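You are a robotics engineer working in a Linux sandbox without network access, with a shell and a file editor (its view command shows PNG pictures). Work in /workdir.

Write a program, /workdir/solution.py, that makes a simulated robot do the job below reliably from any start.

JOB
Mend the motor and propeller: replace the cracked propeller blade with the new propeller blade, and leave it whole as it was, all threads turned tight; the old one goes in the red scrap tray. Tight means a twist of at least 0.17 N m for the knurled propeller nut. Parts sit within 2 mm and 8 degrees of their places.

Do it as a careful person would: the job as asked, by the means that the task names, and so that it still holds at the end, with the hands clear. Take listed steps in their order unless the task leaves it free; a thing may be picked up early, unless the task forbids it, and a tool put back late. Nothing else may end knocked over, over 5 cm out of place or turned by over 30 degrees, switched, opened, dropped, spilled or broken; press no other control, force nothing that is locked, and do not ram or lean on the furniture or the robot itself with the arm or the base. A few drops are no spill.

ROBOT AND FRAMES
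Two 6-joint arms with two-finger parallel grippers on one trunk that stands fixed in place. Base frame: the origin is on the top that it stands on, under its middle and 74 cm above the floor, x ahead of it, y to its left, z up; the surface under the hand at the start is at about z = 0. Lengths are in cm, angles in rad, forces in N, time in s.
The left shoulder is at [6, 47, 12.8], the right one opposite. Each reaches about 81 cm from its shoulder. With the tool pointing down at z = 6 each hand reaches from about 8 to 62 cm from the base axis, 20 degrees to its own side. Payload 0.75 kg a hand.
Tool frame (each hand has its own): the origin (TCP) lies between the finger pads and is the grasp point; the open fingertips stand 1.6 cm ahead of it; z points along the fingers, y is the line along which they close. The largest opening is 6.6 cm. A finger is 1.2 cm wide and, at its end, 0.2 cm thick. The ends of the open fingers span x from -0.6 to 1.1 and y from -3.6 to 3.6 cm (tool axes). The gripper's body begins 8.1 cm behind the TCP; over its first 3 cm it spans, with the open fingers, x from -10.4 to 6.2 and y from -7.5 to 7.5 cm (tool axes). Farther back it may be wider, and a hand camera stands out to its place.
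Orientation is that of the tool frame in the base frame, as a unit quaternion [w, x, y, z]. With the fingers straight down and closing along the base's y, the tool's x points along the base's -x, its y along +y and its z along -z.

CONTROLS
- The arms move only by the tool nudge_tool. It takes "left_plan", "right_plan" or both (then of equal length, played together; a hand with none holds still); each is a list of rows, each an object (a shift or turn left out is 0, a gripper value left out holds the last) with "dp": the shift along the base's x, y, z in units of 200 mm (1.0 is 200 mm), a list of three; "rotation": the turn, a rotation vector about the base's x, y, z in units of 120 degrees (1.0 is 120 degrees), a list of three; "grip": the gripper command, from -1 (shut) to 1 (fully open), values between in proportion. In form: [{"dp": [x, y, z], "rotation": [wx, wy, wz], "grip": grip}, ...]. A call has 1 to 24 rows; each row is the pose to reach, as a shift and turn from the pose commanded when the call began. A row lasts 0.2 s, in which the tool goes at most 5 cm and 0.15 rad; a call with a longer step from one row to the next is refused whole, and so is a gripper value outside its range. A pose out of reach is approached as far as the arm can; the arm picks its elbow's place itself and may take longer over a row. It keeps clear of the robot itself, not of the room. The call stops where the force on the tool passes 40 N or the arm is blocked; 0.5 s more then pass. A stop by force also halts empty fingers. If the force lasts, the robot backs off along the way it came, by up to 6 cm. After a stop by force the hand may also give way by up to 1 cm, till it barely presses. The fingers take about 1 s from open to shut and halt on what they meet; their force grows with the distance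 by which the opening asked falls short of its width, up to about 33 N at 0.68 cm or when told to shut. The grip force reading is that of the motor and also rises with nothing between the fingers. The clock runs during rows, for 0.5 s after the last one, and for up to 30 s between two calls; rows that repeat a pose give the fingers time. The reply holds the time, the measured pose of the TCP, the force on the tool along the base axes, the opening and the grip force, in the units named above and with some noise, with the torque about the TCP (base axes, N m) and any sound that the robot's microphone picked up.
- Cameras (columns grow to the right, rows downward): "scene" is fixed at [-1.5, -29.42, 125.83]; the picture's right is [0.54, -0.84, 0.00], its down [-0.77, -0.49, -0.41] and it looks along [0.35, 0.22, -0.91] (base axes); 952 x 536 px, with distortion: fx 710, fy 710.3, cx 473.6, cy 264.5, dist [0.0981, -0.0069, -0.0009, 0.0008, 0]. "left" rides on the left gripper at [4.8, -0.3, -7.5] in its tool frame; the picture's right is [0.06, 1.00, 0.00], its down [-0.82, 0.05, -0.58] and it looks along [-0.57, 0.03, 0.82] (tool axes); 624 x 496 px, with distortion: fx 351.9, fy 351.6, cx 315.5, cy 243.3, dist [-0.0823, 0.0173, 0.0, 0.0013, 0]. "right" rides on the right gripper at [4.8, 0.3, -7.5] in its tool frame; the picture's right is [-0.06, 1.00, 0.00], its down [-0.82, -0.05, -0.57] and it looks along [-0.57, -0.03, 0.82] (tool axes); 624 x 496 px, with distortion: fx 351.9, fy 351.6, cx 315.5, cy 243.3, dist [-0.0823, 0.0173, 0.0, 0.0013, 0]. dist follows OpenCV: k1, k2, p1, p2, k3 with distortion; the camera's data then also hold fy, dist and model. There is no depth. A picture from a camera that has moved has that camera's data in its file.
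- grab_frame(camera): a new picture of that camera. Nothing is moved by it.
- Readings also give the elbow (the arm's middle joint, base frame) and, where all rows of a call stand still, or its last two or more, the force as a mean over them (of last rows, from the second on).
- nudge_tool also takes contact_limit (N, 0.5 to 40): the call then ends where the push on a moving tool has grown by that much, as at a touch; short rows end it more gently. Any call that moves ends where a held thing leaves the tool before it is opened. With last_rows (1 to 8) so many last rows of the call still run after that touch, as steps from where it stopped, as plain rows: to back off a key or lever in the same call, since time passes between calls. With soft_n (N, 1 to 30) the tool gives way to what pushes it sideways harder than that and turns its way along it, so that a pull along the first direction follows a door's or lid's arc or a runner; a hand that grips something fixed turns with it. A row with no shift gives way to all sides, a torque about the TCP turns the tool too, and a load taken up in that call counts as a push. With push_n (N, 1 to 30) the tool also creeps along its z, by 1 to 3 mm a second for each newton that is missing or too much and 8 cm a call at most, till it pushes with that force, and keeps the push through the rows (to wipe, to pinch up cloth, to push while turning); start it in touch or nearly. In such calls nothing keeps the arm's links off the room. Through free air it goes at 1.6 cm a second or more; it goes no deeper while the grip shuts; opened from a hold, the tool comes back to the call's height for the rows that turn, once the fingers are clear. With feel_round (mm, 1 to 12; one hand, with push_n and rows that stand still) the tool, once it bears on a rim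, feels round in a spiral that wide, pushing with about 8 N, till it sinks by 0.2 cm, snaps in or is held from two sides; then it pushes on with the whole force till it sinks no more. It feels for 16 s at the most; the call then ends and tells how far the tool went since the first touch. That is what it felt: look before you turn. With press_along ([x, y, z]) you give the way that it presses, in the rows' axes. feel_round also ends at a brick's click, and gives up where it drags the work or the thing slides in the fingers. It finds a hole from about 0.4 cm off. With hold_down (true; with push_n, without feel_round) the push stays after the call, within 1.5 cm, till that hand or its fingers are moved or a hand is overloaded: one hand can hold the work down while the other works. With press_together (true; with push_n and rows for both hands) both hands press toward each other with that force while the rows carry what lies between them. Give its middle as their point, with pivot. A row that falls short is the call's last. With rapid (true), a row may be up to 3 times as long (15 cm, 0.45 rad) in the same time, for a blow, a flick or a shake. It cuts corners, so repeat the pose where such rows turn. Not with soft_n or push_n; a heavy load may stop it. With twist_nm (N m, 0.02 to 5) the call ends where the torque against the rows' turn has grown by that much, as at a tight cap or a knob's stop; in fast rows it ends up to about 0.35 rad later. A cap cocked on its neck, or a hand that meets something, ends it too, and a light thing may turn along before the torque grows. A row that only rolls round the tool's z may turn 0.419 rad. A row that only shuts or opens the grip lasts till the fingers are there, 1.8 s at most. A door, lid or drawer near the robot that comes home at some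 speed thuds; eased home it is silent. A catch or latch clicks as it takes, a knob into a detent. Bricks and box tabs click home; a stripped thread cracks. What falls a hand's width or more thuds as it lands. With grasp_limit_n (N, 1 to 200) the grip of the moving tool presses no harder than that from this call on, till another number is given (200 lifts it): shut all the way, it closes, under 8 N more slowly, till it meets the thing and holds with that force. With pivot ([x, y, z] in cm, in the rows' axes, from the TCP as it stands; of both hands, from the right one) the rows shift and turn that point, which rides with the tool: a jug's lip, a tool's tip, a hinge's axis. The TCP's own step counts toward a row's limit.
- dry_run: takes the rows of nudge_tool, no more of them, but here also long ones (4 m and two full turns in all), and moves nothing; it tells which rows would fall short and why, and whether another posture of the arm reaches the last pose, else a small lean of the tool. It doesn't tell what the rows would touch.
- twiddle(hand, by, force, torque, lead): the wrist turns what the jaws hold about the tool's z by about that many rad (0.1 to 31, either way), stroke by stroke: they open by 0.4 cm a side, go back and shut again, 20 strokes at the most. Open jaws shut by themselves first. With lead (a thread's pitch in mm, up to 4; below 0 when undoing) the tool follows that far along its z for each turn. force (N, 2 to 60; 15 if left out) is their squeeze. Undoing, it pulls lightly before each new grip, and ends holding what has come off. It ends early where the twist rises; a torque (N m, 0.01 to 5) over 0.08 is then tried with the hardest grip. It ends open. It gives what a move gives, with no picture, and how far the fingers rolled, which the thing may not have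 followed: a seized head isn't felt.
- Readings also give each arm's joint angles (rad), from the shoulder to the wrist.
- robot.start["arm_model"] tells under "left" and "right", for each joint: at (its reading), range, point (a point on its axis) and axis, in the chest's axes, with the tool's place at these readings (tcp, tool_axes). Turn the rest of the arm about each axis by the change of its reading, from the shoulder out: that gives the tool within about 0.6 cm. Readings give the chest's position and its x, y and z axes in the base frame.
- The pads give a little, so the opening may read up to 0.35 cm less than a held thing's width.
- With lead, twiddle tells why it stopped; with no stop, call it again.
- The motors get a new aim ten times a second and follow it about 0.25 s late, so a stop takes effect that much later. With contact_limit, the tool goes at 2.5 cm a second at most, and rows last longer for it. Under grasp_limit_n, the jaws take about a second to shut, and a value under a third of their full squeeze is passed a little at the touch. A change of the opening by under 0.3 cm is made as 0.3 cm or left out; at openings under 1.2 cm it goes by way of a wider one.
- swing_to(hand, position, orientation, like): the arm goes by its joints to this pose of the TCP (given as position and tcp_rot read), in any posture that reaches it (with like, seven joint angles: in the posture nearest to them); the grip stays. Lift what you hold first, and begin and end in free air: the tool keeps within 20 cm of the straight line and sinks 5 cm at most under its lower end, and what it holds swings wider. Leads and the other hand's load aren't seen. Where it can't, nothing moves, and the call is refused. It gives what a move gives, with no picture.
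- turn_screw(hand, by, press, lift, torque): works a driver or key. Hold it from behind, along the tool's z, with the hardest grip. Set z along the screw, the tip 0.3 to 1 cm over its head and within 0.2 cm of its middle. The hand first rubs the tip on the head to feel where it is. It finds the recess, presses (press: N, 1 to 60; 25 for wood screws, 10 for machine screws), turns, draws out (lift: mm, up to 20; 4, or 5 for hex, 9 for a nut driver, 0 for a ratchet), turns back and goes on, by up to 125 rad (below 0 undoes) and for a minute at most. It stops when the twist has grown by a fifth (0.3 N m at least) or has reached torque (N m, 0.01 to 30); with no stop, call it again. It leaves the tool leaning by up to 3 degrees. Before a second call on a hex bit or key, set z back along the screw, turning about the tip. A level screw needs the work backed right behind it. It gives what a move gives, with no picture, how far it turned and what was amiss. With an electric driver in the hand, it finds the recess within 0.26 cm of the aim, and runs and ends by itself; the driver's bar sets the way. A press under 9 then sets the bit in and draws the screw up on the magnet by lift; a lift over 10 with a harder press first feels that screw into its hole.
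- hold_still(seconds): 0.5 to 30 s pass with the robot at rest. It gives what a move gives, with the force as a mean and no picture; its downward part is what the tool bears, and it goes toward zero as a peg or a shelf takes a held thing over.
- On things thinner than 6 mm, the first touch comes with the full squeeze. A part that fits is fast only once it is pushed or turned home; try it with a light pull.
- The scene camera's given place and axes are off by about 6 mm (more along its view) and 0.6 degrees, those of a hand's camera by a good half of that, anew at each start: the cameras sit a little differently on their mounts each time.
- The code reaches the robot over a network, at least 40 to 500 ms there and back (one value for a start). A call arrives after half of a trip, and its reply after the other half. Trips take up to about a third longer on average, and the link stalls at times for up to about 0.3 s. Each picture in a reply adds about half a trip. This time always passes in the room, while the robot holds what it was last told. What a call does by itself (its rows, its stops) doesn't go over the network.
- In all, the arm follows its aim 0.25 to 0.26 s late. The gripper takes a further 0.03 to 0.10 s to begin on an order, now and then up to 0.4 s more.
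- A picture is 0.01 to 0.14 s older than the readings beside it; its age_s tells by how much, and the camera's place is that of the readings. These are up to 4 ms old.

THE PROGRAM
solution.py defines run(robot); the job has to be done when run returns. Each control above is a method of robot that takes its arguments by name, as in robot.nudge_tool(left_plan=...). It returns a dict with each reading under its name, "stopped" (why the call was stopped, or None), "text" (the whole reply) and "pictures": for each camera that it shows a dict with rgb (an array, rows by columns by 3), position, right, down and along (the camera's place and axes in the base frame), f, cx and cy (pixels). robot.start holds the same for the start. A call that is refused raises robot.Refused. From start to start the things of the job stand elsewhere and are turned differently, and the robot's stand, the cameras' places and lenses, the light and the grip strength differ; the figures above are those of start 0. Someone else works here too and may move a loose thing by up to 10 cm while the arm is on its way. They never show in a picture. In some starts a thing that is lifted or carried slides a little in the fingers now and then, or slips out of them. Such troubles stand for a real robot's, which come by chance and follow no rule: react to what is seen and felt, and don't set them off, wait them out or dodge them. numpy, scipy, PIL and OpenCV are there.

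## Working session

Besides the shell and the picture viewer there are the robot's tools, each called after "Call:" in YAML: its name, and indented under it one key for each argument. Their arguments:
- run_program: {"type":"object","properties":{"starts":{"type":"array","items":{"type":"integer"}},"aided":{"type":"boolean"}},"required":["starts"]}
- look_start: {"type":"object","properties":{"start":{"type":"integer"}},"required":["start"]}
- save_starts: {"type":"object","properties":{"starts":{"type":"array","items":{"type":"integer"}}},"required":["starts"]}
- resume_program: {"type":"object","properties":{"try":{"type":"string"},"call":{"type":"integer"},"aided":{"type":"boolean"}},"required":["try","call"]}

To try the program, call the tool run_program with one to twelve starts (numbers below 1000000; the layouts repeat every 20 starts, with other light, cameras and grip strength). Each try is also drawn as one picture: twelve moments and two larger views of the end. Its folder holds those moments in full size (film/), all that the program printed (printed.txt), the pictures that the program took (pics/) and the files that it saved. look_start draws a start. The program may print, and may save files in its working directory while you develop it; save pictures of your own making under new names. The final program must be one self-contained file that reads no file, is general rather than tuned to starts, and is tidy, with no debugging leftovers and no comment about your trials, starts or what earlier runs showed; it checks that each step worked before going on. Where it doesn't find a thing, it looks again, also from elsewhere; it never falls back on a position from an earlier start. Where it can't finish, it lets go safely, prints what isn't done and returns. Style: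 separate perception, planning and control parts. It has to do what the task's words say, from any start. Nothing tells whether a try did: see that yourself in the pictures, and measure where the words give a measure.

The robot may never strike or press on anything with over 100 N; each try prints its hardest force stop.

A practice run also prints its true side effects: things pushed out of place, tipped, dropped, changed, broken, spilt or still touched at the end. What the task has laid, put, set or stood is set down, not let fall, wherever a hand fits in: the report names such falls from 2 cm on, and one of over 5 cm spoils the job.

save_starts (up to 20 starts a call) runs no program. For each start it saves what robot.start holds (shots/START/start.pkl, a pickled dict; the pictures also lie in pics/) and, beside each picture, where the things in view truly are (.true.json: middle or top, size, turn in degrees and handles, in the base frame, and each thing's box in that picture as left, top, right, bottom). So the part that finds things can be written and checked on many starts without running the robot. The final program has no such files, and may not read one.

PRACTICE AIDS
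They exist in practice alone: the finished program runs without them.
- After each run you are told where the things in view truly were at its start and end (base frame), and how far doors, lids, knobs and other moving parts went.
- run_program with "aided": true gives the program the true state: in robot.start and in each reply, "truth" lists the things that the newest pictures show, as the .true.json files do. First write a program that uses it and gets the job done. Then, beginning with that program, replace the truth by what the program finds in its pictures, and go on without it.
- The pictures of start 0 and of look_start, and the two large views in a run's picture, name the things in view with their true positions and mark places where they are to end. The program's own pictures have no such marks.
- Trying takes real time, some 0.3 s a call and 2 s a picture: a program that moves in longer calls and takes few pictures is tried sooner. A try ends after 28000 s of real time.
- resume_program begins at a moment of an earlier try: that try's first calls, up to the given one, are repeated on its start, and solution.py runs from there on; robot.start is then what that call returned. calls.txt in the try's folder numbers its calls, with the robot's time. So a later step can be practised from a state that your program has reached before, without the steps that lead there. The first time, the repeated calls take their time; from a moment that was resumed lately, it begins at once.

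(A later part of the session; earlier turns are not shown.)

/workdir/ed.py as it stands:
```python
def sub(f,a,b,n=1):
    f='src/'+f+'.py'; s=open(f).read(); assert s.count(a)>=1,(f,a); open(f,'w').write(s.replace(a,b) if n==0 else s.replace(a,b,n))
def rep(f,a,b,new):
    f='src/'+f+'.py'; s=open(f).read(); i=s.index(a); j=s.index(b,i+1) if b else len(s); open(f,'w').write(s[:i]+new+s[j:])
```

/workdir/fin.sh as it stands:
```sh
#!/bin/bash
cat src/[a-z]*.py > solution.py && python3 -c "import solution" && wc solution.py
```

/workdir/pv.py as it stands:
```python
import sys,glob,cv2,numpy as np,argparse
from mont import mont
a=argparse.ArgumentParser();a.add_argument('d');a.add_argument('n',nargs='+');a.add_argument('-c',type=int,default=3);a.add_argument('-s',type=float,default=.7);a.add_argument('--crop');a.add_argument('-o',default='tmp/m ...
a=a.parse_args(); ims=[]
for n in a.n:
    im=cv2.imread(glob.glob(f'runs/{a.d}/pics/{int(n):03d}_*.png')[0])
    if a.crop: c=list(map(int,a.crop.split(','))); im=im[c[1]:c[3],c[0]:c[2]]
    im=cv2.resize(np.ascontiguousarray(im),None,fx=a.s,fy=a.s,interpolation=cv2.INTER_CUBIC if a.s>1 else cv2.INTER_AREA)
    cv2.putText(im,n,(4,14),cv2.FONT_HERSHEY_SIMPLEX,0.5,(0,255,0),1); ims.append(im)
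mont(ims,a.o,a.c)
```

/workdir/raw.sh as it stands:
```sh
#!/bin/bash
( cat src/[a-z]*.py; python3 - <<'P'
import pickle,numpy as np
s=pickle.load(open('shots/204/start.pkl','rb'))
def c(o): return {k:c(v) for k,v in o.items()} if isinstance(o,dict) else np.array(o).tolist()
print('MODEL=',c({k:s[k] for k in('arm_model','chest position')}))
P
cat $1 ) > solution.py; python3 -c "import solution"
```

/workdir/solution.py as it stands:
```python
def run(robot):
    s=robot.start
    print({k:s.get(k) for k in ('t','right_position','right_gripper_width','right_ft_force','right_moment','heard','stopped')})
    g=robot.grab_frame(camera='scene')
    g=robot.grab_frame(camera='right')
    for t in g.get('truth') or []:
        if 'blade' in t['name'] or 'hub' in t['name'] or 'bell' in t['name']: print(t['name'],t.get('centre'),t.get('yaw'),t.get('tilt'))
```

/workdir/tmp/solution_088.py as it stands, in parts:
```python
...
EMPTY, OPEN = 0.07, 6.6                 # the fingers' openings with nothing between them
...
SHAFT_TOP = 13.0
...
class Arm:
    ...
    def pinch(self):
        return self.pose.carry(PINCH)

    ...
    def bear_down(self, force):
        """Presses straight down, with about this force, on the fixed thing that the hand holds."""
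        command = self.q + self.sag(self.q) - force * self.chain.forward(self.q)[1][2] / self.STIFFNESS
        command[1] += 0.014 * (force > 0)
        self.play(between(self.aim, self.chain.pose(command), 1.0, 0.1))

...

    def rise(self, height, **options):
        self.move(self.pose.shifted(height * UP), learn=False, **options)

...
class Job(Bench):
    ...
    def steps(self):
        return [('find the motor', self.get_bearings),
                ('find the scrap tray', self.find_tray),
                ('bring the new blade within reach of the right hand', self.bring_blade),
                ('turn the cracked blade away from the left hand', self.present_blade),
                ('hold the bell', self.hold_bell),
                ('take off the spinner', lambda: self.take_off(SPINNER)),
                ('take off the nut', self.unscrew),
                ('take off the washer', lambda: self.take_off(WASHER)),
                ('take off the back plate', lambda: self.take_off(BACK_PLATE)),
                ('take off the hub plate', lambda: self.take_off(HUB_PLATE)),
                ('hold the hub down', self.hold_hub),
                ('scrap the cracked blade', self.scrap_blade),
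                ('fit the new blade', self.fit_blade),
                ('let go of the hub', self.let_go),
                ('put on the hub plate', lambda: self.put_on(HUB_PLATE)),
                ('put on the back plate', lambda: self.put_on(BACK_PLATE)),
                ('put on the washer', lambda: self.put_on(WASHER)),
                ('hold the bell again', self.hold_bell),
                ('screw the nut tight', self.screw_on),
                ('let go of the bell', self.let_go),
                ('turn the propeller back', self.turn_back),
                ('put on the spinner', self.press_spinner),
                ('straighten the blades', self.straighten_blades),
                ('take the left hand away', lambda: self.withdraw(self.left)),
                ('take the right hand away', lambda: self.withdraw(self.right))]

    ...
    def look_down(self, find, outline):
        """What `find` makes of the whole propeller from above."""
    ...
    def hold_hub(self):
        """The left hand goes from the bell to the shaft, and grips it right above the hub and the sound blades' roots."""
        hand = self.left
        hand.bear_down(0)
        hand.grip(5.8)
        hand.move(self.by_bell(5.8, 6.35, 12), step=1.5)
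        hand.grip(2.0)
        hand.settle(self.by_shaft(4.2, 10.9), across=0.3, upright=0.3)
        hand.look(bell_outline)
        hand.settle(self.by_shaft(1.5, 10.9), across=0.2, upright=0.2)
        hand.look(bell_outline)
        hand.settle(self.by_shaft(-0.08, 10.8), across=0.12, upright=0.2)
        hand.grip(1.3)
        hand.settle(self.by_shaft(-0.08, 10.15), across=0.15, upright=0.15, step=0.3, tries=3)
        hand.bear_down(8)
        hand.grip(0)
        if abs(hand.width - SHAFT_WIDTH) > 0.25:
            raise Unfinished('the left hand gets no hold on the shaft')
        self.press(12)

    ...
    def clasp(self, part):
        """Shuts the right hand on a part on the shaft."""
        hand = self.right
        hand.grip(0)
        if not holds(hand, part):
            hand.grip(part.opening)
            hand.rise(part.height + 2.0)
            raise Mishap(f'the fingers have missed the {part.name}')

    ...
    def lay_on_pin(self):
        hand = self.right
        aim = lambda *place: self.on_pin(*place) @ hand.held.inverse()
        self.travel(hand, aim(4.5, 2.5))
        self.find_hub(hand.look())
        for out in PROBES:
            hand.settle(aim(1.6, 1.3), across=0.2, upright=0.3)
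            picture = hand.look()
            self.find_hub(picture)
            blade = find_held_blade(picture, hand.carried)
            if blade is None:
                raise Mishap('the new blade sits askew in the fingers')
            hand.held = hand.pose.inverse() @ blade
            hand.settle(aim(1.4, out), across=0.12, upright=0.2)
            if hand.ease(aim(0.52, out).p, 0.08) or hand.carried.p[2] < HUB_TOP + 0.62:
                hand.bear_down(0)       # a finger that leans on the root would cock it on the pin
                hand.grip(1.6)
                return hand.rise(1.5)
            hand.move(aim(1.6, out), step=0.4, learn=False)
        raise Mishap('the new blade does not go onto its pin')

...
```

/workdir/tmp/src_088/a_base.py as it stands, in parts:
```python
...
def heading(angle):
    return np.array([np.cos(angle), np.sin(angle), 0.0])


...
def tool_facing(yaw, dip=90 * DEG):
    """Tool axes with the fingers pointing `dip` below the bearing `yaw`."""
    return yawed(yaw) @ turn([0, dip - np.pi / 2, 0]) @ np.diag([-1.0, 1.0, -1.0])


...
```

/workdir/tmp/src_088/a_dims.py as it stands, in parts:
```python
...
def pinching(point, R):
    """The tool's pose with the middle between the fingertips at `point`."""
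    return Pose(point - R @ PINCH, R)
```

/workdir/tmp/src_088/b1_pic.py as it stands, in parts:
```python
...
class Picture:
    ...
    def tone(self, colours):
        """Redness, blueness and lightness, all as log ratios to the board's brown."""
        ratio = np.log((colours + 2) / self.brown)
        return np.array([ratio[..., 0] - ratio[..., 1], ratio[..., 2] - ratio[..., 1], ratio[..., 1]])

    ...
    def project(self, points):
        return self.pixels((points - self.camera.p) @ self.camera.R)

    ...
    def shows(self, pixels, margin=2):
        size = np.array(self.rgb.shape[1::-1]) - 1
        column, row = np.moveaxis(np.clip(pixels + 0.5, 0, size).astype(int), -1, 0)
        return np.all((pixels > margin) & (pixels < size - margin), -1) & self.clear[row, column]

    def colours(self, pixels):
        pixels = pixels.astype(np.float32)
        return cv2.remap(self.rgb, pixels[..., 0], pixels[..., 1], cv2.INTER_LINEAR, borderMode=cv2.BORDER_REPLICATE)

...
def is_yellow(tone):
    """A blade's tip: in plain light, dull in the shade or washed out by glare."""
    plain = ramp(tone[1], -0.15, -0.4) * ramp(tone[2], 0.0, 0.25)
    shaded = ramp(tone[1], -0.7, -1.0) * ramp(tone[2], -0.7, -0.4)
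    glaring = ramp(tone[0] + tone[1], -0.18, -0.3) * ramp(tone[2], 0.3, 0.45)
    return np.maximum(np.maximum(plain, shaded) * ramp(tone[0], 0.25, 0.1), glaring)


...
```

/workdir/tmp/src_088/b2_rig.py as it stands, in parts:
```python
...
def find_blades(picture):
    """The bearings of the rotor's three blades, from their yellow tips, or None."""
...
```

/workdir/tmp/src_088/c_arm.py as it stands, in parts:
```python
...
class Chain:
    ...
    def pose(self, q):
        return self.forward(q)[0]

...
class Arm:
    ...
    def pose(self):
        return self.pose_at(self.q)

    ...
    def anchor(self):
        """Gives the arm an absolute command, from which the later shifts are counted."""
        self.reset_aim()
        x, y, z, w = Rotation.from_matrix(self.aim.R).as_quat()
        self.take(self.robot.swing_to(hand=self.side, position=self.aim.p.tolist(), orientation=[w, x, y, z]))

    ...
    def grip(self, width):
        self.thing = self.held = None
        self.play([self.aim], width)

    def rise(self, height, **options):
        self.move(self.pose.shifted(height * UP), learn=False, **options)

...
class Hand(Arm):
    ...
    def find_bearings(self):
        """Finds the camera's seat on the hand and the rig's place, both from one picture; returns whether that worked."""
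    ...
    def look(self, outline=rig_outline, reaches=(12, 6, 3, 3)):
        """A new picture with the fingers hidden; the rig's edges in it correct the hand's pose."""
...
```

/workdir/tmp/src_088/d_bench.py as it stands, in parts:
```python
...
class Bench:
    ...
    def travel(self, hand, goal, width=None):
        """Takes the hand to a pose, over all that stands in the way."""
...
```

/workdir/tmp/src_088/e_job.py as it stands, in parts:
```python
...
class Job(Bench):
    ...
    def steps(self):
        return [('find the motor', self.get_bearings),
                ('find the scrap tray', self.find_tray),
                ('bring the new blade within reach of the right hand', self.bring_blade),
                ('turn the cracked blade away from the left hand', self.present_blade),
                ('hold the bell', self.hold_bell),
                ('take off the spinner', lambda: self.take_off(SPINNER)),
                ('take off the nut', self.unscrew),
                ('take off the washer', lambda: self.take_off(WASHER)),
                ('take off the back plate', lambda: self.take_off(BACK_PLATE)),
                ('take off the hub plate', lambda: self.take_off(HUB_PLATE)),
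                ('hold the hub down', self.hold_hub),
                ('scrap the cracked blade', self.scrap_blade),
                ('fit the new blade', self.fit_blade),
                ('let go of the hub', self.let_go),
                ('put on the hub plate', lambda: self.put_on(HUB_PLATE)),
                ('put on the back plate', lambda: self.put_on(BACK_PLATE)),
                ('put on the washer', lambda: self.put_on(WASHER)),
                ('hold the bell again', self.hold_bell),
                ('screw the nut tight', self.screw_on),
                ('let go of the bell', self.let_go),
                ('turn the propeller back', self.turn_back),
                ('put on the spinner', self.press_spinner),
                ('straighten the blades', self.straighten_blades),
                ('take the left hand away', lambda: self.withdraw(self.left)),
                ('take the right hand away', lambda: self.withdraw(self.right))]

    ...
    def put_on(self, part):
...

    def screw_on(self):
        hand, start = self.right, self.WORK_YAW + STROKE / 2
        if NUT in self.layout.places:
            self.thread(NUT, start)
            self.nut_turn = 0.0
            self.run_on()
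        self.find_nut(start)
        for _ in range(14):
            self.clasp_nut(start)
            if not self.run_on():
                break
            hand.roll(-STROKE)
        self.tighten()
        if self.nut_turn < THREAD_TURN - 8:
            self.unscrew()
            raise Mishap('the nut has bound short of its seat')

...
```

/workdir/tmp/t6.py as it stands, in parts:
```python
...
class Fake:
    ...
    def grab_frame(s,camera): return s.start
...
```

Call:
resume_program:
  try: "088_start217"
  call: 422
  aided: true

```text
start 217: the program ran to its end; ended at 640 s after 2 calls; force stops 0; side effects: prop cap is still touched; picture: runs/090_start217/film.png
truly, at the start (base frame, cm): black cross mount middle [33.0, -1.5, 4.8], turned -90.0 degrees; red motor bell middle [33.0, -1.5, 8.8], turned -90.0 degrees; silver drive collar middle [33.0, -1.5, 8.2], turned -90.0 degrees; grey propeller hub middle [33.0, -1.5, 9.2], turned 180.0 degrees; propeller blade middle [41.5, 16.4, 1.5], turned -90.0 degrees; propeller blade middle [36.1, -6.8, 9.3], turned -60.0 degrees; propeller blade middle [36.1, 3.8, 9.3], turned 60.0 degrees; blue hub plate middle [33.0, -1.5, 10.1], turned -90.0 degrees; white spinner back plate middle [33.0, -1.5, 10.9], turned -90.0 degrees; orange spinner middle [33.0, -1.5, 13.3], turned -90.0 degrees; cracked propeller blade middle [26.9, -1.5, 9.3], turned -180.0 degrees; red scrap tray top [45.5, -20.5, 1.6], turned 90.0 degrees; motor stand middle [33.0, -1.5, 3.0], turned -90.0 degrees; red scrap tray middle [45.5, -20.5, 2.3], turned -90.0 degrees; motor building board middle [37.0, -1.5, 0.6], turned -90.0 degrees; blue club t-shirt middle [30.0, -48.2, 5.3], its own corners (two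 of the hem, then the upper outer ends) [[42.1, -46.1, 5.5], [41.7, -52.6, 5.0], [33.0, -55.3, 5.1], [33.5, -41.0, 5.3]], the middle of its top edge [42.6, -48.2, 4.9], 27% lying open
truly, at the end (base frame, cm): black cross mount middle [32.9, -1.4, 4.8], turned -90.0 degrees; red motor bell middle [32.9, -1.3, 8.8], turned 37.0 degrees; silver drive collar middle [33.0, -1.3, 8.2], turned 41.0 degrees; grey propeller hub middle [33.0, -1.3, 9.2], turned -49.0 degrees; propeller blade middle [37.0, -5.9, 9.1], turned -48.0 degrees; propeller blade middle [34.8, 4.6, 9.1], turned 74.0 degrees; propeller blade middle [27.0, -2.4, 9.0], turned -170.0 degrees; blue hub plate middle [32.9, -1.3, 13.1], turned 38.0 degrees; white spinner back plate middle [31.8, -20.4, 1.7], turned 39.0 degrees; brass washer middle [31.1, -27.3, 1.5], turned 37.0 degrees; knurled propeller nut middle [25.5, -19.9, 1.8], turned 103.0 degrees; orange spinner middle [23.7, -25.6, 3.7], turned 33.0 degrees; cracked propeller blade middle [44.8, -20.9, 1.9], turned 99.0 degrees; red scrap tray top [45.5, -20.4, 1.6], turned 90.0 degrees; motor stand middle [33.0, -1.4, 3.0], turned -90.0 degrees; motor building board middle [37.0, -1.4, 0.6], turned -90.0 degrees
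{'t': 639.5, 'right_position': [33.36, -2.02, 14.87], 'right_gripper_width': 4.25, 'right_ft_force': [-7.1, -10.9, -3.5], 'right_moment': [0.17, -0.11, 0.0], 'heard': None, 'stopped': None}
red motor bell [32.9, -1.3, 8.8] 37.0 0
grey propeller hub [33.0, -1.3, 9.2] -49.0 0
propeller blade [37.0, -5.9, 9.1] -48.0 5
propeller blade [34.8, 4.6, 9.1] 74.0 4
propeller blade [27.0, -2.4, 9.0] -170.0 5
blue hub plate [32.9, -1.3, 13.1] 38.0 2
cracked propeller blade [44.8, -20.9, 1.9] 99.0 5
```

Call:
resume_program:
  try: "088_start217"
  call: 428
  aided: true

```text
start 217: the program ran to its end; ended at 648 s after 2 calls; force stops 0; side effects: prop cap is still touched; picture: runs/091_start217/film.png
truly, at the start (base frame, cm): black cross mount middle [33.0, -1.5, 4.8], turned -90.0 degrees; red motor bell middle [33.0, -1.5, 8.8], turned -90.0 degrees; silver drive collar middle [33.0, -1.5, 8.2], turned -90.0 degrees; grey propeller hub middle [33.0, -1.5, 9.2], turned 180.0 degrees; propeller blade middle [41.5, 16.4, 1.5], turned -90.0 degrees; propeller blade middle [36.1, -6.8, 9.3], turned -60.0 degrees; propeller blade middle [36.1, 3.8, 9.3], turned 60.0 degrees; blue hub plate middle [33.0, -1.5, 10.1], turned -90.0 degrees; white spinner back plate middle [33.0, -1.5, 10.9], turned -90.0 degrees; orange spinner middle [33.0, -1.5, 13.3], turned -90.0 degrees; cracked propeller blade middle [26.9, -1.5, 9.3], turned -180.0 degrees; red scrap tray top [45.5, -20.5, 1.6], turned 90.0 degrees; motor stand middle [33.0, -1.5, 3.0], turned -90.0 degrees; red scrap tray middle [45.5, -20.5, 2.3], turned -90.0 degrees; motor building board middle [37.0, -1.5, 0.6], turned -90.0 degrees; blue club t-shirt middle [30.0, -48.2, 5.3],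 its own corners (two of the hem, then the upper outer ends) [[42.1, -46.1, 5.5], [41.7, -52.6, 5.0], [33.0, -55.3, 5.1], [33.5, -41.0, 5.3]], the middle of its top edge [42.6, -48.2, 4.9], 27% lying open
truly, at the end (base frame, cm): black cross mount middle [32.9, -1.4, 4.8], turned -90.0 degrees; red motor bell middle [33.0, -1.3, 8.8], turned 37.0 degrees; silver drive collar middle [33.0, -1.3, 8.2], turned 41.0 degrees; grey propeller hub middle [33.0, -1.3, 9.2], turned -49.0 degrees; propeller blade middle [37.1, -5.9, 9.0], turned -48.0 degrees; propeller blade middle [34.8, 4.6, 9.1], turned 74.0 degrees; propeller blade middle [27.0, -2.4, 9.1], turned -170.0 degrees; blue hub plate middle [32.9, -1.3, 11.7], turned 38.0 degrees; white spinner back plate middle [31.8, -20.4, 1.7], turned 39.0 degrees; brass washer middle [31.1, -27.3, 1.5], turned 37.0 degrees; knurled propeller nut middle [25.5, -19.9, 1.8], turned 103.0 degrees; orange spinner middle [23.7, -25.6, 3.7], turned 33.0 degrees; cracked propeller blade middle [44.8, -20.9, 1.9], turned 99.0 degrees; red scrap tray top [45.5, -20.4, 1.6], turned 90.0 degrees; motor stand middle [33.0, -1.4, 3.0], turned -90.0 degrees; motor building board middle [37.0, -1.4, 0.6], turned -90.0 degrees
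{'t': 646.7, 'right_position': [33.45, -1.93, 13.55], 'right_gripper_width': 4.25, 'right_ft_force': [-1.1, -2.4, 1.4], 'right_moment': [-0.07, -0.02, 0.04], 'heard': None, 'stopped': None}
red motor bell [33.0, -1.3, 8.8] 37.0 0
grey propeller hub [33.0, -1.3, 9.2] -49.0 0
propeller blade [37.1, -5.9, 9.0] -48.0 5
propeller blade [34.8, 4.6, 9.1] 74.0 4
propeller blade [27.0, -2.4, 9.1] -170.0 5
blue hub plate [32.9, -1.3, 11.7] 38.0 3
cracked propeller blade [44.8, -20.9, 1.9] 99.0 5
```

Call:
resume_program:
  try: "088_start217"
  call: 433
  aided: true

```text
start 217: the program ran to its end; ended at 654 s after 2 calls; force stops 0; side effects: prop cap is still touched; picture: runs/092_start217/film.png
truly, at the start (base frame, cm): black cross mount middle [33.0, -1.5, 4.8], turned -90.0 degrees; red motor bell middle [33.0, -1.5, 8.8], turned -90.0 degrees; silver drive collar middle [33.0, -1.5, 8.2], turned -90.0 degrees; grey propeller hub middle [33.0, -1.5, 9.2], turned 180.0 degrees; propeller blade middle [41.5, 16.4, 1.5], turned -90.0 degrees; propeller blade middle [36.1, -6.8, 9.3], turned -60.0 degrees; propeller blade middle [36.1, 3.8, 9.3], turned 60.0 degrees; blue hub plate middle [33.0, -1.5, 10.1], turned -90.0 degrees; white spinner back plate middle [33.0, -1.5, 10.9], turned -90.0 degrees; orange spinner middle [33.0, -1.5, 13.3], turned -90.0 degrees; cracked propeller blade middle [26.9, -1.5, 9.3], turned -180.0 degrees; red scrap tray top [45.5, -20.5, 1.6], turned 90.0 degrees; motor stand middle [33.0, -1.5, 3.0], turned -90.0 degrees; red scrap tray middle [45.5, -20.5, 2.3], turned -90.0 degrees; motor building board middle [37.0, -1.5, 0.6], turned -90.0 degrees; blue club t-shirt middle [30.0, -48.2, 5.3],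 its own corners (two of the hem, then the upper outer ends) [[42.1, -46.1, 5.5], [41.7, -52.6, 5.0], [33.0, -55.3, 5.1], [33.5, -41.0, 5.3]], the middle of its top edge [42.6, -48.2, 4.9], 27% lying open
truly, at the end (base frame, cm): black cross mount middle [32.9, -1.4, 4.8], turned -90.0 degrees; red motor bell middle [32.9, -1.3, 8.8], turned 37.0 degrees; silver drive collar middle [32.9, -1.3, 8.2], turned 41.0 degrees; grey propeller hub middle [33.0, -1.3, 9.2], turned -49.0 degrees; propeller blade middle [37.0, -5.9, 9.0], turned -49.0 degrees; propeller blade middle [34.7, 4.6, 9.1], turned 74.0 degrees; propeller blade middle [27.0, -2.4, 9.1], turned -170.0 degrees; blue hub plate middle [32.9, -1.3, 10.3], turned 38.0 degrees; white spinner back plate middle [31.8, -20.4, 1.7], turned 39.0 degrees; brass washer middle [31.1, -27.3, 1.5], turned 37.0 degrees; knurled propeller nut middle [25.5, -19.9, 1.8], turned 103.0 degrees; orange spinner middle [23.7, -25.6, 3.7], turned 33.0 degrees; cracked propeller blade middle [44.8, -20.9, 1.9], turned 99.0 degrees; red scrap tray top [45.5, -20.4, 1.6], turned 90.0 degrees; motor stand middle [33.0, -1.4, 3.0], turned -90.0 degrees; motor building board middle [37.0, -1.4, 0.6], turned -90.0 degrees
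{'t': 652.6, 'right_position': [33.45, -1.91, 12.17], 'right_gripper_width': 4.25, 'right_ft_force': [1.6, 1.1, 3.0], 'right_moment': [-0.17, 0.07, 0.06], 'heard': None, 'stopped': None}
red motor bell [32.9, -1.3, 8.8] 37.0 0
grey propeller hub [33.0, -1.3, 9.2] -49.0 0
propeller blade [37.0, -5.9, 9.0] -49.0 5
propeller blade [34.7, 4.6, 9.1] 74.0 4
propeller blade [27.0, -2.4, 9.1] -170.0 5
blue hub plate [32.9, -1.3, 10.4] 38.0 4
cracked propeller blade [44.8, -20.9, 1.9] 99.0 5
```

Call:
resume_program:
  try: "088_start217"
  call: 436
  aided: true

```text
start 217: the program ran to its end; ended at 657 s after 2 calls; force stops 0; side effects: prop cap is still touched; picture: runs/093_start217/film.png
truly, at the start (base frame, cm): black cross mount middle [33.0, -1.5, 4.8], turned -90.0 degrees; red motor bell middle [33.0, -1.5, 8.8], turned -90.0 degrees; silver drive collar middle [33.0, -1.5, 8.2], turned -90.0 degrees; grey propeller hub middle [33.0, -1.5, 9.2], turned 180.0 degrees; propeller blade middle [41.5, 16.4, 1.5], turned -90.0 degrees; propeller blade middle [36.1, -6.8, 9.3], turned -60.0 degrees; propeller blade middle [36.1, 3.8, 9.3], turned 60.0 degrees; blue hub plate middle [33.0, -1.5, 10.1], turned -90.0 degrees; white spinner back plate middle [33.0, -1.5, 10.9], turned -90.0 degrees; orange spinner middle [33.0, -1.5, 13.3], turned -90.0 degrees; cracked propeller blade middle [26.9, -1.5, 9.3], turned -180.0 degrees; red scrap tray top [45.5, -20.5, 1.6], turned 90.0 degrees; motor stand middle [33.0, -1.5, 3.0], turned -90.0 degrees; red scrap tray middle [45.5, -20.5, 2.3], turned -90.0 degrees; motor building board middle [37.0, -1.5, 0.6], turned -90.0 degrees; blue club t-shirt middle [30.0, -48.2, 5.3], its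 own corners (two of the hem, then the upper outer ends) [[42.1, -46.1, 5.5], [41.7, -52.6, 5.0], [33.0, -55.3, 5.1], [33.5, -41.0, 5.3]], the middle of its top edge [42.6, -48.2, 4.9], 27% lying open
truly, at the end (base frame, cm): black cross mount middle [32.9, -1.4, 4.8], turned -90.0 degrees; red motor bell middle [32.9, -1.3, 8.8], turned 37.0 degrees; silver drive collar middle [32.9, -1.3, 8.2], turned 41.0 degrees; grey propeller hub middle [33.0, -1.3, 9.2], turned -49.0 degrees; propeller blade middle [37.0, -5.9, 9.4], turned -49.0 degrees; propeller blade middle [34.8, 4.6, 9.0], turned 73.0 degrees; propeller blade middle [26.9, -2.3, 9.5], turned -170.0 degrees; blue hub plate middle [32.9, -1.2, 10.2], turned 38.0 degrees; white spinner back plate middle [31.8, -20.4, 1.7], turned 39.0 degrees; brass washer middle [31.1, -27.3, 1.5], turned 37.0 degrees; knurled propeller nut middle [25.5, -19.9, 1.8], turned 103.0 degrees; orange spinner middle [23.7, -25.6, 3.7], turned 33.0 degrees; cracked propeller blade middle [44.8, -20.9, 1.9], turned 99.0 degrees; red scrap tray top [45.5, -20.4, 1.6], turned 90.0 degrees; motor stand middle [33.0, -1.4, 3.0], turned -90.0 degrees; motor building board middle [37.0, -1.4, 0.6], turned -90.0 degrees
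{'t': 656.2, 'right_position': [33.48, -1.85, 12.0], 'right_gripper_width': 4.25, 'right_ft_force': [-5.0, -8.4, 4.2], 'right_moment': [0.25, -0.32, -0.02], 'heard': None, 'stopped': None}
red motor bell [32.9, -1.3, 8.8] 37.0 2
grey propeller hub [33.0, -1.3, 9.2] -49.0 3
propeller blade [37.0, -5.9, 9.4] -49.0 4
propeller blade [34.8, 4.6, 9.0] 73.0 5
propeller blade [26.9, -2.3, 9.5] -170.0 3
blue hub plate [32.9, -1.2, 10.2] 38.0 4
cracked propeller blade [44.8, -20.9, 1.9] 99.0 5
```

Call:
resume_program:
  try: "088_start217"
  call: 437
  aided: true

```text
start 217: the program ran to its end; ended at 659 s after 2 calls; force stops 0; side effects: none; picture: runs/094_start217/film.png
truly, at the start (base frame, cm): black cross mount middle [33.0, -1.5, 4.8], turned -90.0 degrees; red motor bell middle [33.0, -1.5, 8.8], turned -90.0 degrees; silver drive collar middle [33.0, -1.5, 8.2], turned -90.0 degrees; grey propeller hub middle [33.0, -1.5, 9.2], turned 180.0 degrees; propeller blade middle [41.5, 16.4, 1.5], turned -90.0 degrees; propeller blade middle [36.1, -6.8, 9.3], turned -60.0 degrees; propeller blade middle [36.1, 3.8, 9.3], turned 60.0 degrees; blue hub plate middle [33.0, -1.5, 10.1], turned -90.0 degrees; white spinner back plate middle [33.0, -1.5, 10.9], turned -90.0 degrees; orange spinner middle [33.0, -1.5, 13.3], turned -90.0 degrees; cracked propeller blade middle [26.9, -1.5, 9.3], turned -180.0 degrees; red scrap tray top [45.5, -20.5, 1.6], turned 90.0 degrees; motor stand middle [33.0, -1.5, 3.0], turned -90.0 degrees; red scrap tray middle [45.5, -20.5, 2.3], turned -90.0 degrees; motor building board middle [37.0, -1.5, 0.6], turned -90.0 degrees; blue club t-shirt middle [30.0, -48.2, 5.3], its own corners (two of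 the hem, then the upper outer ends) [[42.1, -46.1, 5.5], [41.7, -52.6, 5.0], [33.0, -55.3, 5.1], [33.5, -41.0, 5.3]], the middle of its top edge [42.6, -48.2, 4.9], 27% lying open
truly, at the end (base frame, cm): black cross mount middle [32.9, -1.4, 4.8], turned -90.0 degrees; red motor bell middle [32.9, -1.3, 8.8], turned 37.0 degrees; silver drive collar middle [32.9, -1.3, 8.2], turned 40.0 degrees; grey propeller hub middle [32.9, -1.4, 9.2], turned -50.0 degrees; propeller blade middle [36.1, -6.0, 5.4], turned -59.0 degrees; propeller blade middle [34.7, 3.6, 5.5], turned 70.0 degrees; propeller blade middle [27.8, -2.0, 5.6], turned -175.0 degrees; blue hub plate middle [32.9, -1.4, 10.3], turned 42.0 degrees; white spinner back plate middle [31.8, -20.4, 1.7], turned 39.0 degrees; brass washer middle [31.1, -27.3, 1.5], turned 37.0 degrees; knurled propeller nut middle [25.5, -19.9, 1.8], turned 103.0 degrees; orange spinner middle [23.7, -25.6, 3.7], turned 33.0 degrees; cracked propeller blade middle [44.8, -20.9, 1.9], turned 99.0 degrees; red scrap tray top [45.5, -20.4, 1.6], turned 90.0 degrees; motor stand middle [33.0, -1.4, 3.0], turned -90.0 degrees; motor building board middle [37.0, -1.4, 0.6], turned -90.0 degrees
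{'t': 657.8, 'right_position': [33.44, -1.89, 11.29], 'right_gripper_width': 6.25, 'right_ft_force': [-0.4, -1.0, 2.6], 'right_moment': [-0.13, 0.0, 0.02], 'heard': None, 'stopped': None}
red motor bell [32.9, -1.3, 8.8] 37.0 0
grey propeller hub [32.9, -1.4, 9.2] -50.0 0
propeller blade [36.1, -6.0, 5.4] -59.0 50
propeller blade [34.7, 3.6, 5.5] 70.0 53
propeller blade [27.8, -2.0, 5.6] -175.0 54
blue hub plate [32.9, -1.4, 10.3] 42.0 3
cracked propeller blade [44.8, -20.9, 1.9] 99.0 5
```

```bash
cd /workdir && cat > x1.py <<'E'
np.set_printoptions(suppress=True,precision=2)
def setup(robot):
    robot.start.update(MODEL)
    h,l=Arm(robot,'right'),Arm(robot,'left'); h.other,l.other=l,h
    def show(tag):
        g=robot.grab_frame(camera='right'); o=''
        for t in g.get('truth') or []:
            if t['name'] in ('propeller blade','grey propeller hub','blue hub plate') and 'centre' in t: o+=f" | {t['centre'][2]} y{t.get('yaw')} t{t.get('tilt')}"
        print(tag,h.pose.p,h.force,o)
    return h,show
def run(robot):
    h,show=setup(robot); show('start')
    h.anchor(); show('anchored')
    h.grip(HUB_PLATE.opening); show('released'); h.rise(4.5); show('risen')
E
sed -i 's#shots/204/start.pkl#shots/217/start.pkl#' raw.sh; ls shots | tr '\n' ' '; python3 pv.py 094_start217 $(ls runs/094_start217/pics | grep right.png | cut -d_ -f1) -s 1.3 -c 1
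```

```text
0 1 10 11 12 13 14 15 16 17 18 19 2 204 3 4 5 6 7 8 9 
```

Call:
save_starts:
  starts: [217]

```text
shots/217: start.pkl, pics/000_scene.true.json, pics/000_right.true.json, pics/000_left.true.json
```

View /workdir/tmp/m.png

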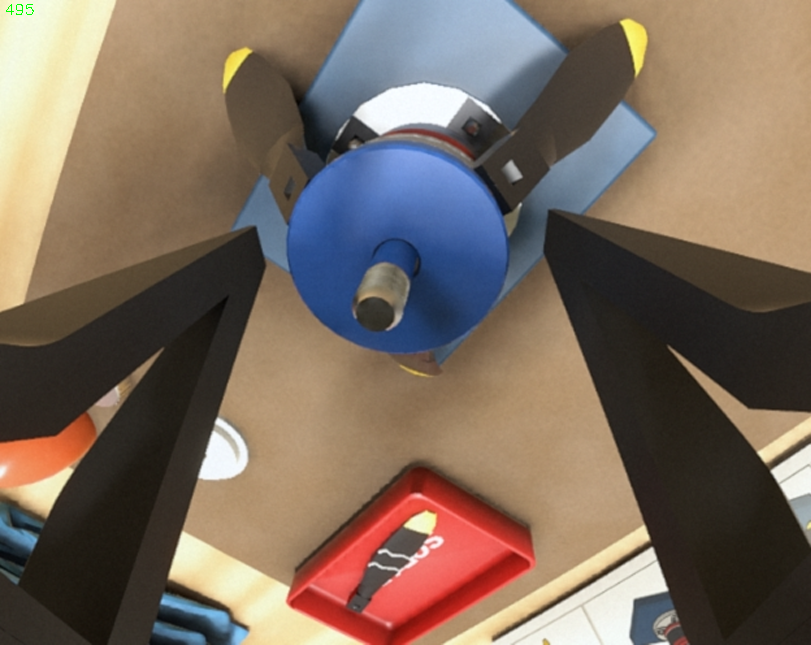

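```bash
cd /workdir && ./raw.sh x1.py
```

```text
(no output)
```

Call:
resume_program:
  try: "088_start217"
  call: 436
  aided: true

```text
start 217: the program ran to its end; ended at 662 s after 7 calls; force stops 0; side effects: none; picture: runs/096_start217/film.png
truly, at the start (base frame, cm): black cross mount middle [33.0, -1.5, 4.8], turned -90.0 degrees; red motor bell middle [33.0, -1.5, 8.8], turned -90.0 degrees; silver drive collar middle [33.0, -1.5, 8.2], turned -90.0 degrees; grey propeller hub middle [33.0, -1.5, 9.2], turned 180.0 degrees; propeller blade middle [41.5, 16.4, 1.5], turned -90.0 degrees; propeller blade middle [36.1, -6.8, 9.3], turned -60.0 degrees; propeller blade middle [36.1, 3.8, 9.3], turned 60.0 degrees; blue hub plate middle [33.0, -1.5, 10.1], turned -90.0 degrees; white spinner back plate middle [33.0, -1.5, 10.9], turned -90.0 degrees; orange spinner middle [33.0, -1.5, 13.3], turned -90.0 degrees; cracked propeller blade middle [26.9, -1.5, 9.3], turned -180.0 degrees; red scrap tray top [45.5, -20.5, 1.6], turned 90.0 degrees; motor stand middle [33.0, -1.5, 3.0], turned -90.0 degrees; red scrap tray middle [45.5, -20.5, 2.3], turned -90.0 degrees; motor building board middle [37.0, -1.5, 0.6], turned -90.0 degrees; blue club t-shirt middle [30.0, -48.2, 5.3], its own corners (two of the hem, then the upper outer ends) [[42.1, -46.1, 5.5], [41.7, -52.6, 5.0], [33.0, -55.3, 5.1], [33.5, -41.0, 5.3]], the middle of its top edge [42.6, -48.2, 4.9], 27% lying open
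truly, at the end (base frame, cm): black cross mount middle [32.9, -1.4, 4.8], turned -90.0 degrees; red motor bell middle [32.9, -1.3, 8.8], turned 37.0 degrees; silver drive collar middle [32.9, -1.3, 8.2], turned 41.0 degrees; grey propeller hub middle [32.9, -1.3, 9.2], turned -49.0 degrees; propeller blade middle [37.0, -5.9, 9.1], turned -49.0 degrees; propeller blade middle [34.8, 4.5, 9.1], turned 73.0 degrees; propeller blade middle [26.9, -2.4, 9.1], turned -171.0 degrees; blue hub plate middle [32.9, -1.3, 10.2], turned 37.0 degrees; white spinner back plate middle [31.8, -20.4, 1.7], turned 39.0 degrees; brass washer middle [31.1, -27.3, 1.5], turned 37.0 degrees; knurled propeller nut middle [25.5, -19.9, 1.8], turned 103.0 degrees; orange spinner middle [23.7, -25.6, 3.7], turned 33.0 degrees; cracked propeller blade middle [44.8, -20.9, 1.9], turned 99.0 degrees; red scrap tray top [45.5, -20.4, 1.6], turned 90.0 degrees; motor stand middle [33.0, -1.4, 3.0], turned -90.0 degrees; motor building board middle [37.0, -1.4, 0.6], turned -90.0 degrees
start [33.48 -1.85 12.  ] [-5.  -8.4  4.2]  | 9.2 y-49.0 t3 | 9.4 y-49.0 t4 | 9.0 y73.0 t5 | 9.5 y-170.0 t3 | 10.2 y38.0 t4
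anchored [33.48 -1.84 12.  ] [-0.5  0.2  0.4]  | 9.3 y-49.0 t4 | 9.4 y-49.0 t4 | 9.0 y73.0 t5 | 9.6 y-170.0 t3 | 10.2 y38.0 t4
released [33.48 -1.86 12.02] [1.9 2.  0.7]  | 9.2 y-49.0 t0 | 9.1 y-49.0 t4 | 9.1 y73.0 t4 | 9.1 y-171.0 t4 | 10.2 y37.0 t0
risen [33.42 -1.95 16.06] [ -8.  -11.3  -4.3]  | 9.2 y-49.0 t0 | 9.1 y-49.0 t4 | 9.1 y73.0 t4 | 9.1 y-171.0 t4 | 10.2 y37.0 t0
```

```bash
cd /workdir && python3 - <<'E'
exec(open('ed.py').read())
sub('c_arm','''    def rise(self, height, **options):''','''    def release(self, width):
        """Opens the fingers once the arm has stopped pushing, which would send them against the work as they let go."""
        self.bear_down(0)
        self.grip(width)

    def rise(self, height, **options):''')
sub('e_job','''                hand.bear_down(0)       # a finger that leans on the root would cock it on the pin
                hand.grip(1.6)
''','''                hand.release(1.6)
''')
sub('e_job','''                    break
            hand.grip(part.opening)
            hand.rise(SHAFT_TOP + 1.5 - hand.pinch[2])''','''                    break
            hand.release(part.opening)
            hand.rise(SHAFT_TOP + 1.5 - hand.pinch[2])''')
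sub('e_job','''        hand.bear_down(0)
        hand.grip(OPEN)
        hand.rise(6.5)''','''        hand.release(OPEN)
        hand.rise(6.5)''')
sub('e_job','''        hand.bear_down(0)
        hand.grip(5.8)
''','''        hand.release(5.8)
''')
sub('e_job','''        hand.bear_down(0)
        hand.grip(min(hand.width + 1.5, OPEN))
''','''        hand.release(min(hand.width + 1.5, OPEN))
''')
sub('e_job','''                ('put on the back plate',''','''                ('see that all three blades are under it', lambda: self.look_down(find_blades, rig_outline)),
                ('put on the back plate',''')
E
./fin.sh; grep -n "^def find_blades" -A22 src/b*.py | cut -d- -f3- | cut -c1-160; diff tmp/solution_088.py solution.py; cat src/f_run.py; awk 'length>130' solution.py
```

```text
 2035 11313 98527 solution.py
src/b2_rig.py:78:def find_blades(picture):
    """The bearings of the rotor's three blades, from their yellow tips, or None."""
    bearings, fan = np.arange(360) * DEG, np.array([heading(angle) for angle in np.arange(360) * DEG])
    pixels = picture.project(np.linspace(10.6, 11.2, 5)[:, None, None] * fan + 9.4 * UP)
    yellow = (is_yellow(picture.tone(picture.colours(pixels))) * picture.shows(pixels)).mean(0)
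    tips = np.convolve(np.tile(yellow.reshape(3, 120).sum(0), 3), np.hanning(9), 'same')[120:240]
    return bearings[tips.argmax()::120] if tips.max() > 3 else None


def find_cracked(picture):
    """The bearing of the rotor blade that shows white cracks, or None."""
    streaks, blades = {}, find_blades(picture)
    if blades is None:
        return None
    for angle in blades:
        foil = np.stack(np.meshgrid(np.arange(3.5, 9.8, 0.04), np.arange(-0.6, 0.6, 0.04), [9.5]), -1)[:, :, 0]
        pixels = picture.project(foil @ yawed(angle).T)
        light = picture.tone(picture.colours(pixels))[2].astype(np.float32)
        thin = cv2.morphologyEx(light, cv2.MORPH_TOPHAT, np.ones((1, 13)))
        streaks[wrapped(angle)] = ((thin > 0.25) * picture.shows(pixels)).mean()
    cracked, other = sorted(streaks, key=streaks.get, reverse=True)[:2]
    return cracked if streaks[cracked] > max(0.05, 1.6 * streaks[other]) else None

1171a1172,1176
>     def release(self, width):
>         """Opens the fingers once the arm has stopped pushing, which would send them against the work as they let go."""
>         self.bear_down(0)
>         self.grip(width)
> 
1419a1425
>                 ('see that all three blades are under it', lambda: self.look_down(find_blades, rig_outline)),
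1617,1618c1623
<         hand.bear_down(0)
<         hand.grip(5.8)
---
>         hand.release(5.8)
1640,1641c1645
<         hand.bear_down(0)
<         hand.grip(min(hand.width + 1.5, OPEN))
---
>         hand.release(min(hand.width + 1.5, OPEN))
1855,1856c1859
<                 hand.bear_down(0)       # a finger that leans on the root would cock it on the pin
<                 hand.grip(1.6)
---
>                 hand.release(1.6)
1908c1911
<             hand.grip(part.opening)
---
>             hand.release(part.opening)
1987,1988c1990
<         hand.bear_down(0)
<         hand.grip(OPEN)
---
>         hand.release(OPEN)
def run(robot):
    job = Job(robot)
    steps = job.steps()
    for index, (_, step) in enumerate(steps):
        try:
            job.attempt(step)
        except (Unfinished, robot.Refused) as trouble:
            print(f'Giving up: {trouble}. Not done: {"; ".join(name for name, _ in steps[index:])}.')
            job.give_up()
            return
    print('The propeller is mended.')
    corners = np.vstack([FINGER, FINGER[1:3] + [0, 0.2, 0], [[1.6, 4.5, -2.5], [-1.5, 9, -3], [-3.0, 0.85, -6.3], [-3.0, 9, -6.3]]])
```

```bash
cd /workdir && python3 - <<'E'
exec(open('ed.py').read())
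sub('b2_rig','''def find_blades(picture):
    """The bearings of the rotor's three blades, from their yellow tips, or None."""''','''def find_blades(picture, droop=0.0):
    """The bearings of the rotor's three blades, from their yellow tips, or None."""''')
sub('b2_rig','''* fan + 9.4 * UP)
    yellow''','''* fan + (9.4 - droop) * UP)
    yellow''')
sub('e_job','''                ('put on the hub plate', lambda: self.put_on(HUB_PLATE)),
                ('see that all three blades are under it', lambda: self.look_down(find_blades, rig_outline)),
''','''                ('put on the hub plate', self.cover_blades),
''')
sub('e_job','''    def screw_on(self):''','''    def cover_blades(self):
        """Puts on the hub plate and sees that the blades, which droop till the nut is tight, have stayed under it."""
        self.put_on(HUB_PLATE)
        self.look_down(lambda picture: find_blades(picture, droop=0.6), rig_outline)

    def screw_on(self):''')
s=open('x1.py').read()
s=s[:s.index('def run')]+'''def run(robot):
    robot.start.update(MODEL)
    robot.start['pictures']={s:robot.grab_frame(camera=s)['pictures'][s] for s in ('left','right')}
    J=Job(robot); h=J.right; h.errors[6:8]=33,-1.5; J.left.errors[6:8]=33,-1.5
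    h.anchor(); h.grip(HUB_PLATE.opening); h.rise(4.5); J.layout.motor_top=13.1; J.layout.slot=-50*DEG
    for k,yaw in enumerate(J.WORK_YAW+np.array([0,0,-15,15])*DEG):
        J.travel(h,pinching(20.5*UP-3*heading(yaw),tool_facing(yaw)),width=OPEN)
        if k==0: print(h.find_bearings()); continue
        picture=h.look(rig_outline,(25,12,6,3,3))
        for droop in (0,0.3,0.6,0.9):
            fan=np.array([heading(a) for a in np.arange(360)*DEG])
            pixels=picture.project(np.linspace(10.6,11.2,5)[:,None,None]*fan+(9.4-droop)*UP)
            y=(is_yellow(picture.tone(picture.colours(pixels)))*picture.shows(pixels)).mean(0)
            one=np.convolve(np.tile(y,3),np.hanning(9),'same')[360:720].reshape(3,120)
            print(k,droop,one.max(1),one.sum(0).max(),find_blades(picture,droop)/DEG)
'''
open('x1.py','w').write(s)
E
./raw.sh x1.py
```

```text
(no output)
```

Call:
resume_program:
  try: "088_start217"
  call: 436

```text
start 217: the program crashed; ended at 668 s after 9 calls; force stops 0; side effects: none; picture: runs/097_start217/film.png
truly, at the start (base frame, cm): black cross mount middle [33.0, -1.5, 4.8], turned -90.0 degrees; red motor bell middle [33.0, -1.5, 8.8], turned -90.0 degrees; silver drive collar middle [33.0, -1.5, 8.2], turned -90.0 degrees; grey propeller hub middle [33.0, -1.5, 9.2], turned 180.0 degrees; propeller blade middle [41.5, 16.4, 1.5], turned -90.0 degrees; propeller blade middle [36.1, -6.8, 9.3], turned -60.0 degrees; propeller blade middle [36.1, 3.8, 9.3], turned 60.0 degrees; blue hub plate middle [33.0, -1.5, 10.1], turned -90.0 degrees; white spinner back plate middle [33.0, -1.5, 10.9], turned -90.0 degrees; orange spinner middle [33.0, -1.5, 13.3], turned -90.0 degrees; cracked propeller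 blade middle [26.9, -1.5, 9.3], turned -180.0 degrees; red scrap tray top [45.5, -20.5, 1.6], turned 90.0 degrees; motor stand middle [33.0, -1.5, 3.0], turned -90.0 degrees; red scrap tray middle [45.5, -20.5, 2.3], turned -90.0 degrees; motor building board middle [37.0, -1.5, 0.6], turned -90.0 degrees; blue club t-shirt middle [30.0, -48.2, 5.3], its own corners (two of the hem, then the upper outer ends) [[42.1, -46.1, 5.5], [41.7, -52.6, 5.0], [33.0, -55.3, 5.1], [33.5, -41.0, 5.3]], the middle of its top edge [42.6, -48.2, 4.9], 27% lying open
truly, at the end (base frame, cm): black cross mount middle [32.9, -1.4, 4.8], turned -90.0 degrees; red motor bell middle [32.9, -1.3, 8.8], turned 37.0 degrees; silver drive collar middle [32.9, -1.4, 8.2], turned 41.0 degrees; grey propeller hub middle [32.9, -1.4, 9.2], turned -49.0 degrees; propeller blade middle [36.5, -6.0, 5.3], turned -54.0 degrees; propeller blade middle [34.4, 3.6, 5.6], turned 74.0 degrees; propeller blade middle [28.0, -2.2, 5.6], turned -171.0 degrees; blue hub plate middle [32.9, -1.3, 10.4], turned 33.0 degrees; white spinner back plate middle [31.8, -20.4, 1.7], turned 39.0 degrees; brass washer middle [31.1, -27.3, 1.5], turned 37.0 degrees; knurled propeller nut middle [25.5, -19.9, 1.8], turned 103.0 degrees; orange spinner middle [23.7, -25.6, 3.7], turned 33.0 degrees; cracked propeller blade middle [44.8, -20.9, 1.9], turned 99.0 degrees; red scrap tray top [45.5, -20.4, 1.6], turned 90.0 degrees; motor stand middle [33.0, -1.4, 3.0], turned -90.0 degrees; motor building board middle [37.0, -1.4, 0.6], turned -90.0 degrees
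False
Traceback (most recent call last):
  File "solution.py", line 2065, in run
    print(k,droop,one.max(1),one.sum(0).max(),find_blades(picture,droop)/DEG)
                                              ~~~~~~~~~~~~~~~~~~~~~~~~~~^~~~
TypeError: unsupported operand type(s) for /: 'NoneType' and 'float'
```

```bash
cd /workdir && python3 - <<'E'
s=open('x1.py').read()
s=s[:s.index('def run')]+'''def run(robot):
    h,show=setup(robot)
    if robot.start['t']>655:
        h.anchor(); h.rise(0.3); show('lifted')
    h.anchor(); h.grip(HUB_PLATE.opening); show('released')
'''
open('x1.py','w').write(s)
E
./raw.sh x1.py
```

```text
(no output)
```

Call:
resume_program:
  try: "088_start217"
  call: 436
  aided: true

```text
start 217: the program ran to its end; ended at 662 s after 6 calls; force stops 0; side effects: none; picture: runs/098_start217/film.png
truly, at the start (base frame, cm): black cross mount middle [33.0, -1.5, 4.8], turned -90.0 degrees; red motor bell middle [33.0, -1.5, 8.8], turned -90.0 degrees; silver drive collar middle [33.0, -1.5, 8.2], turned -90.0 degrees; grey propeller hub middle [33.0, -1.5, 9.2], turned 180.0 degrees; propeller blade middle [41.5, 16.4, 1.5], turned -90.0 degrees; propeller blade middle [36.1, -6.8, 9.3], turned -60.0 degrees; propeller blade middle [36.1, 3.8, 9.3], turned 60.0 degrees; blue hub plate middle [33.0, -1.5, 10.1], turned -90.0 degrees; white spinner back plate middle [33.0, -1.5, 10.9], turned -90.0 degrees; orange spinner middle [33.0, -1.5, 13.3], turned -90.0 degrees; cracked propeller blade middle [26.9, -1.5, 9.3], turned -180.0 degrees; red scrap tray top [45.5, -20.5, 1.6], turned 90.0 degrees; motor stand middle [33.0, -1.5, 3.0], turned -90.0 degrees; red scrap tray middle [45.5, -20.5, 2.3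], turned -90.0 degrees; motor building board middle [37.0, -1.5, 0.6], turned -90.0 degrees; blue club t-shirt middle [30.0, -48.2, 5.3], its own corners (two of the hem, then the upper outer ends) [[42.1, -46.1, 5.5], [41.7, -52.6, 5.0], [33.0, -55.3, 5.1], [33.5, -41.0, 5.3]], the middle of its top edge [42.6, -48.2, 4.9], 27% lying open
truly, at the end (base frame, cm): black cross mount middle [32.9, -1.4, 4.8], turned -90.0 degrees; red motor bell middle [32.9, -1.3, 8.8], turned 37.0 degrees; silver drive collar middle [32.9, -1.3, 8.2], turned 41.0 degrees; grey propeller hub middle [32.9, -1.3, 9.2], turned -49.0 degrees; propeller blade middle [37.0, -6.0, 9.1], turned -49.0 degrees; propeller blade middle [34.7, 4.5, 9.1], turned 73.0 degrees; propeller blade middle [26.9, -2.4, 9.1], turned -170.0 degrees; blue hub plate middle [32.9, -1.3, 10.2], turned 38.0 degrees; white spinner back plate middle [31.8, -20.4, 1.7], turned 39.0 degrees; brass washer middle [31.1, -27.3, 1.5], turned 37.0 degrees; knurled propeller nut middle [25.5, -19.9, 1.8], turned 103.0 degrees; orange spinner middle [23.7, -25.6, 3.7], turned 33.0 degrees; cracked propeller blade middle [44.8, -20.9, 1.9], turned 99.0 degrees; red scrap tray top [45.5, -20.4, 1.6], turned 90.0 degrees; motor stand middle [33.0, -1.4, 3.0], turned -90.0 degrees; motor building board middle [37.0, -1.4, 0.6], turned -90.0 degrees
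lifted [33.43 -1.92 12.11] [-4.9 -7.  -4. ]  | 9.2 y-49.0 t0 | 9.1 y-49.0 t4 | 9.1 y73.0 t4 | 9.1 y-170.0 t4 | 10.4 y38.0 t4
released [33.45 -1.9  12.21] [1.9 1.4 0.3]  | 9.2 y-49.0 t0 | 9.1 y-49.0 t4 | 9.1 y73.0 t4 | 9.1 y-170.0 t4 | 10.2 y38.0 t1
```

Call:
resume_program:
  try: "088_start217"
  call: 433
  aided: true

```text
start 217: the program ran to its end; ended at 656 s after 3 calls; force stops 0; side effects: none; picture: runs/099_start217/film.png
truly, at the start (base frame, cm): black cross mount middle [33.0, -1.5, 4.8], turned -90.0 degrees; red motor bell middle [33.0, -1.5, 8.8], turned -90.0 degrees; silver drive collar middle [33.0, -1.5, 8.2], turned -90.0 degrees; grey propeller hub middle [33.0, -1.5, 9.2], turned 180.0 degrees; propeller blade middle [41.5, 16.4, 1.5], turned -90.0 degrees; propeller blade middle [36.1, -6.8, 9.3], turned -60.0 degrees; propeller blade middle [36.1, 3.8, 9.3], turned 60.0 degrees; blue hub plate middle [33.0, -1.5, 10.1], turned -90.0 degrees; white spinner back plate middle [33.0, -1.5, 10.9], turned -90.0 degrees; orange spinner middle [33.0, -1.5, 13.3], turned -90.0 degrees; cracked propeller blade middle [26.9, -1.5, 9.3], turned -180.0 degrees; red scrap tray top [45.5, -20.5, 1.6], turned 90.0 degrees; motor stand middle [33.0, -1.5, 3.0], turned -90.0 degrees; red scrap tray middle [45.5, -20.5, 2.3], turned -90.0 degrees; motor building board middle [37.0, -1.5, 0.6], turned -90.0 degrees; blue club t-shirt middle [30.0, -48.2, 5.3], its own corners (two of the hem, then the upper outer ends) [[42.1, -46.1, 5.5], [41.7, -52.6, 5.0], [33.0, -55.3, 5.1], [33.5, -41.0, 5.3]], the middle of its top edge [42.6, -48.2, 4.9], 27% lying open
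truly, at the end (base frame, cm): black cross mount middle [32.9, -1.4, 4.8], turned -90.0 degrees; red motor bell middle [32.9, -1.3, 8.8], turned 37.0 degrees; silver drive collar middle [32.9, -1.3, 8.2], turned 41.0 degrees; grey propeller hub middle [33.0, -1.3, 9.2], turned -49.0 degrees; propeller blade middle [37.0, -5.9, 9.0], turned -49.0 degrees; propeller blade middle [34.8, 4.6, 9.1], turned 74.0 degrees; propeller blade middle [27.0, -2.4, 9.1], turned -170.0 degrees; blue hub plate middle [32.9, -1.3, 10.3], turned 38.0 degrees; white spinner back plate middle [31.8, -20.4, 1.7], turned 39.0 degrees; brass washer middle [31.1, -27.3, 1.5], turned 37.0 degrees; knurled propeller nut middle [25.5, -19.9, 1.8], turned 103.0 degrees; orange spinner middle [23.7, -25.6, 3.7], turned 33.0 degrees; cracked propeller blade middle [44.8, -20.9, 1.9], turned 99.0 degrees; red scrap tray top [45.5, -20.4, 1.6], turned 90.0 degrees; motor stand middle [33.0, -1.4, 3.0], turned -90.0 degrees; motor building board middle [37.0, -1.4, 0.6], turned -90.0 degrees
released [33.46 -1.92 12.16] [-0.4 -0.8 -1.5]  | 9.2 y-49.0 t0 | 9.0 y-49.0 t5 | 9.1 y74.0 t4 | 9.1 y-170.0 t4 | 10.3 y38.0 t1
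```

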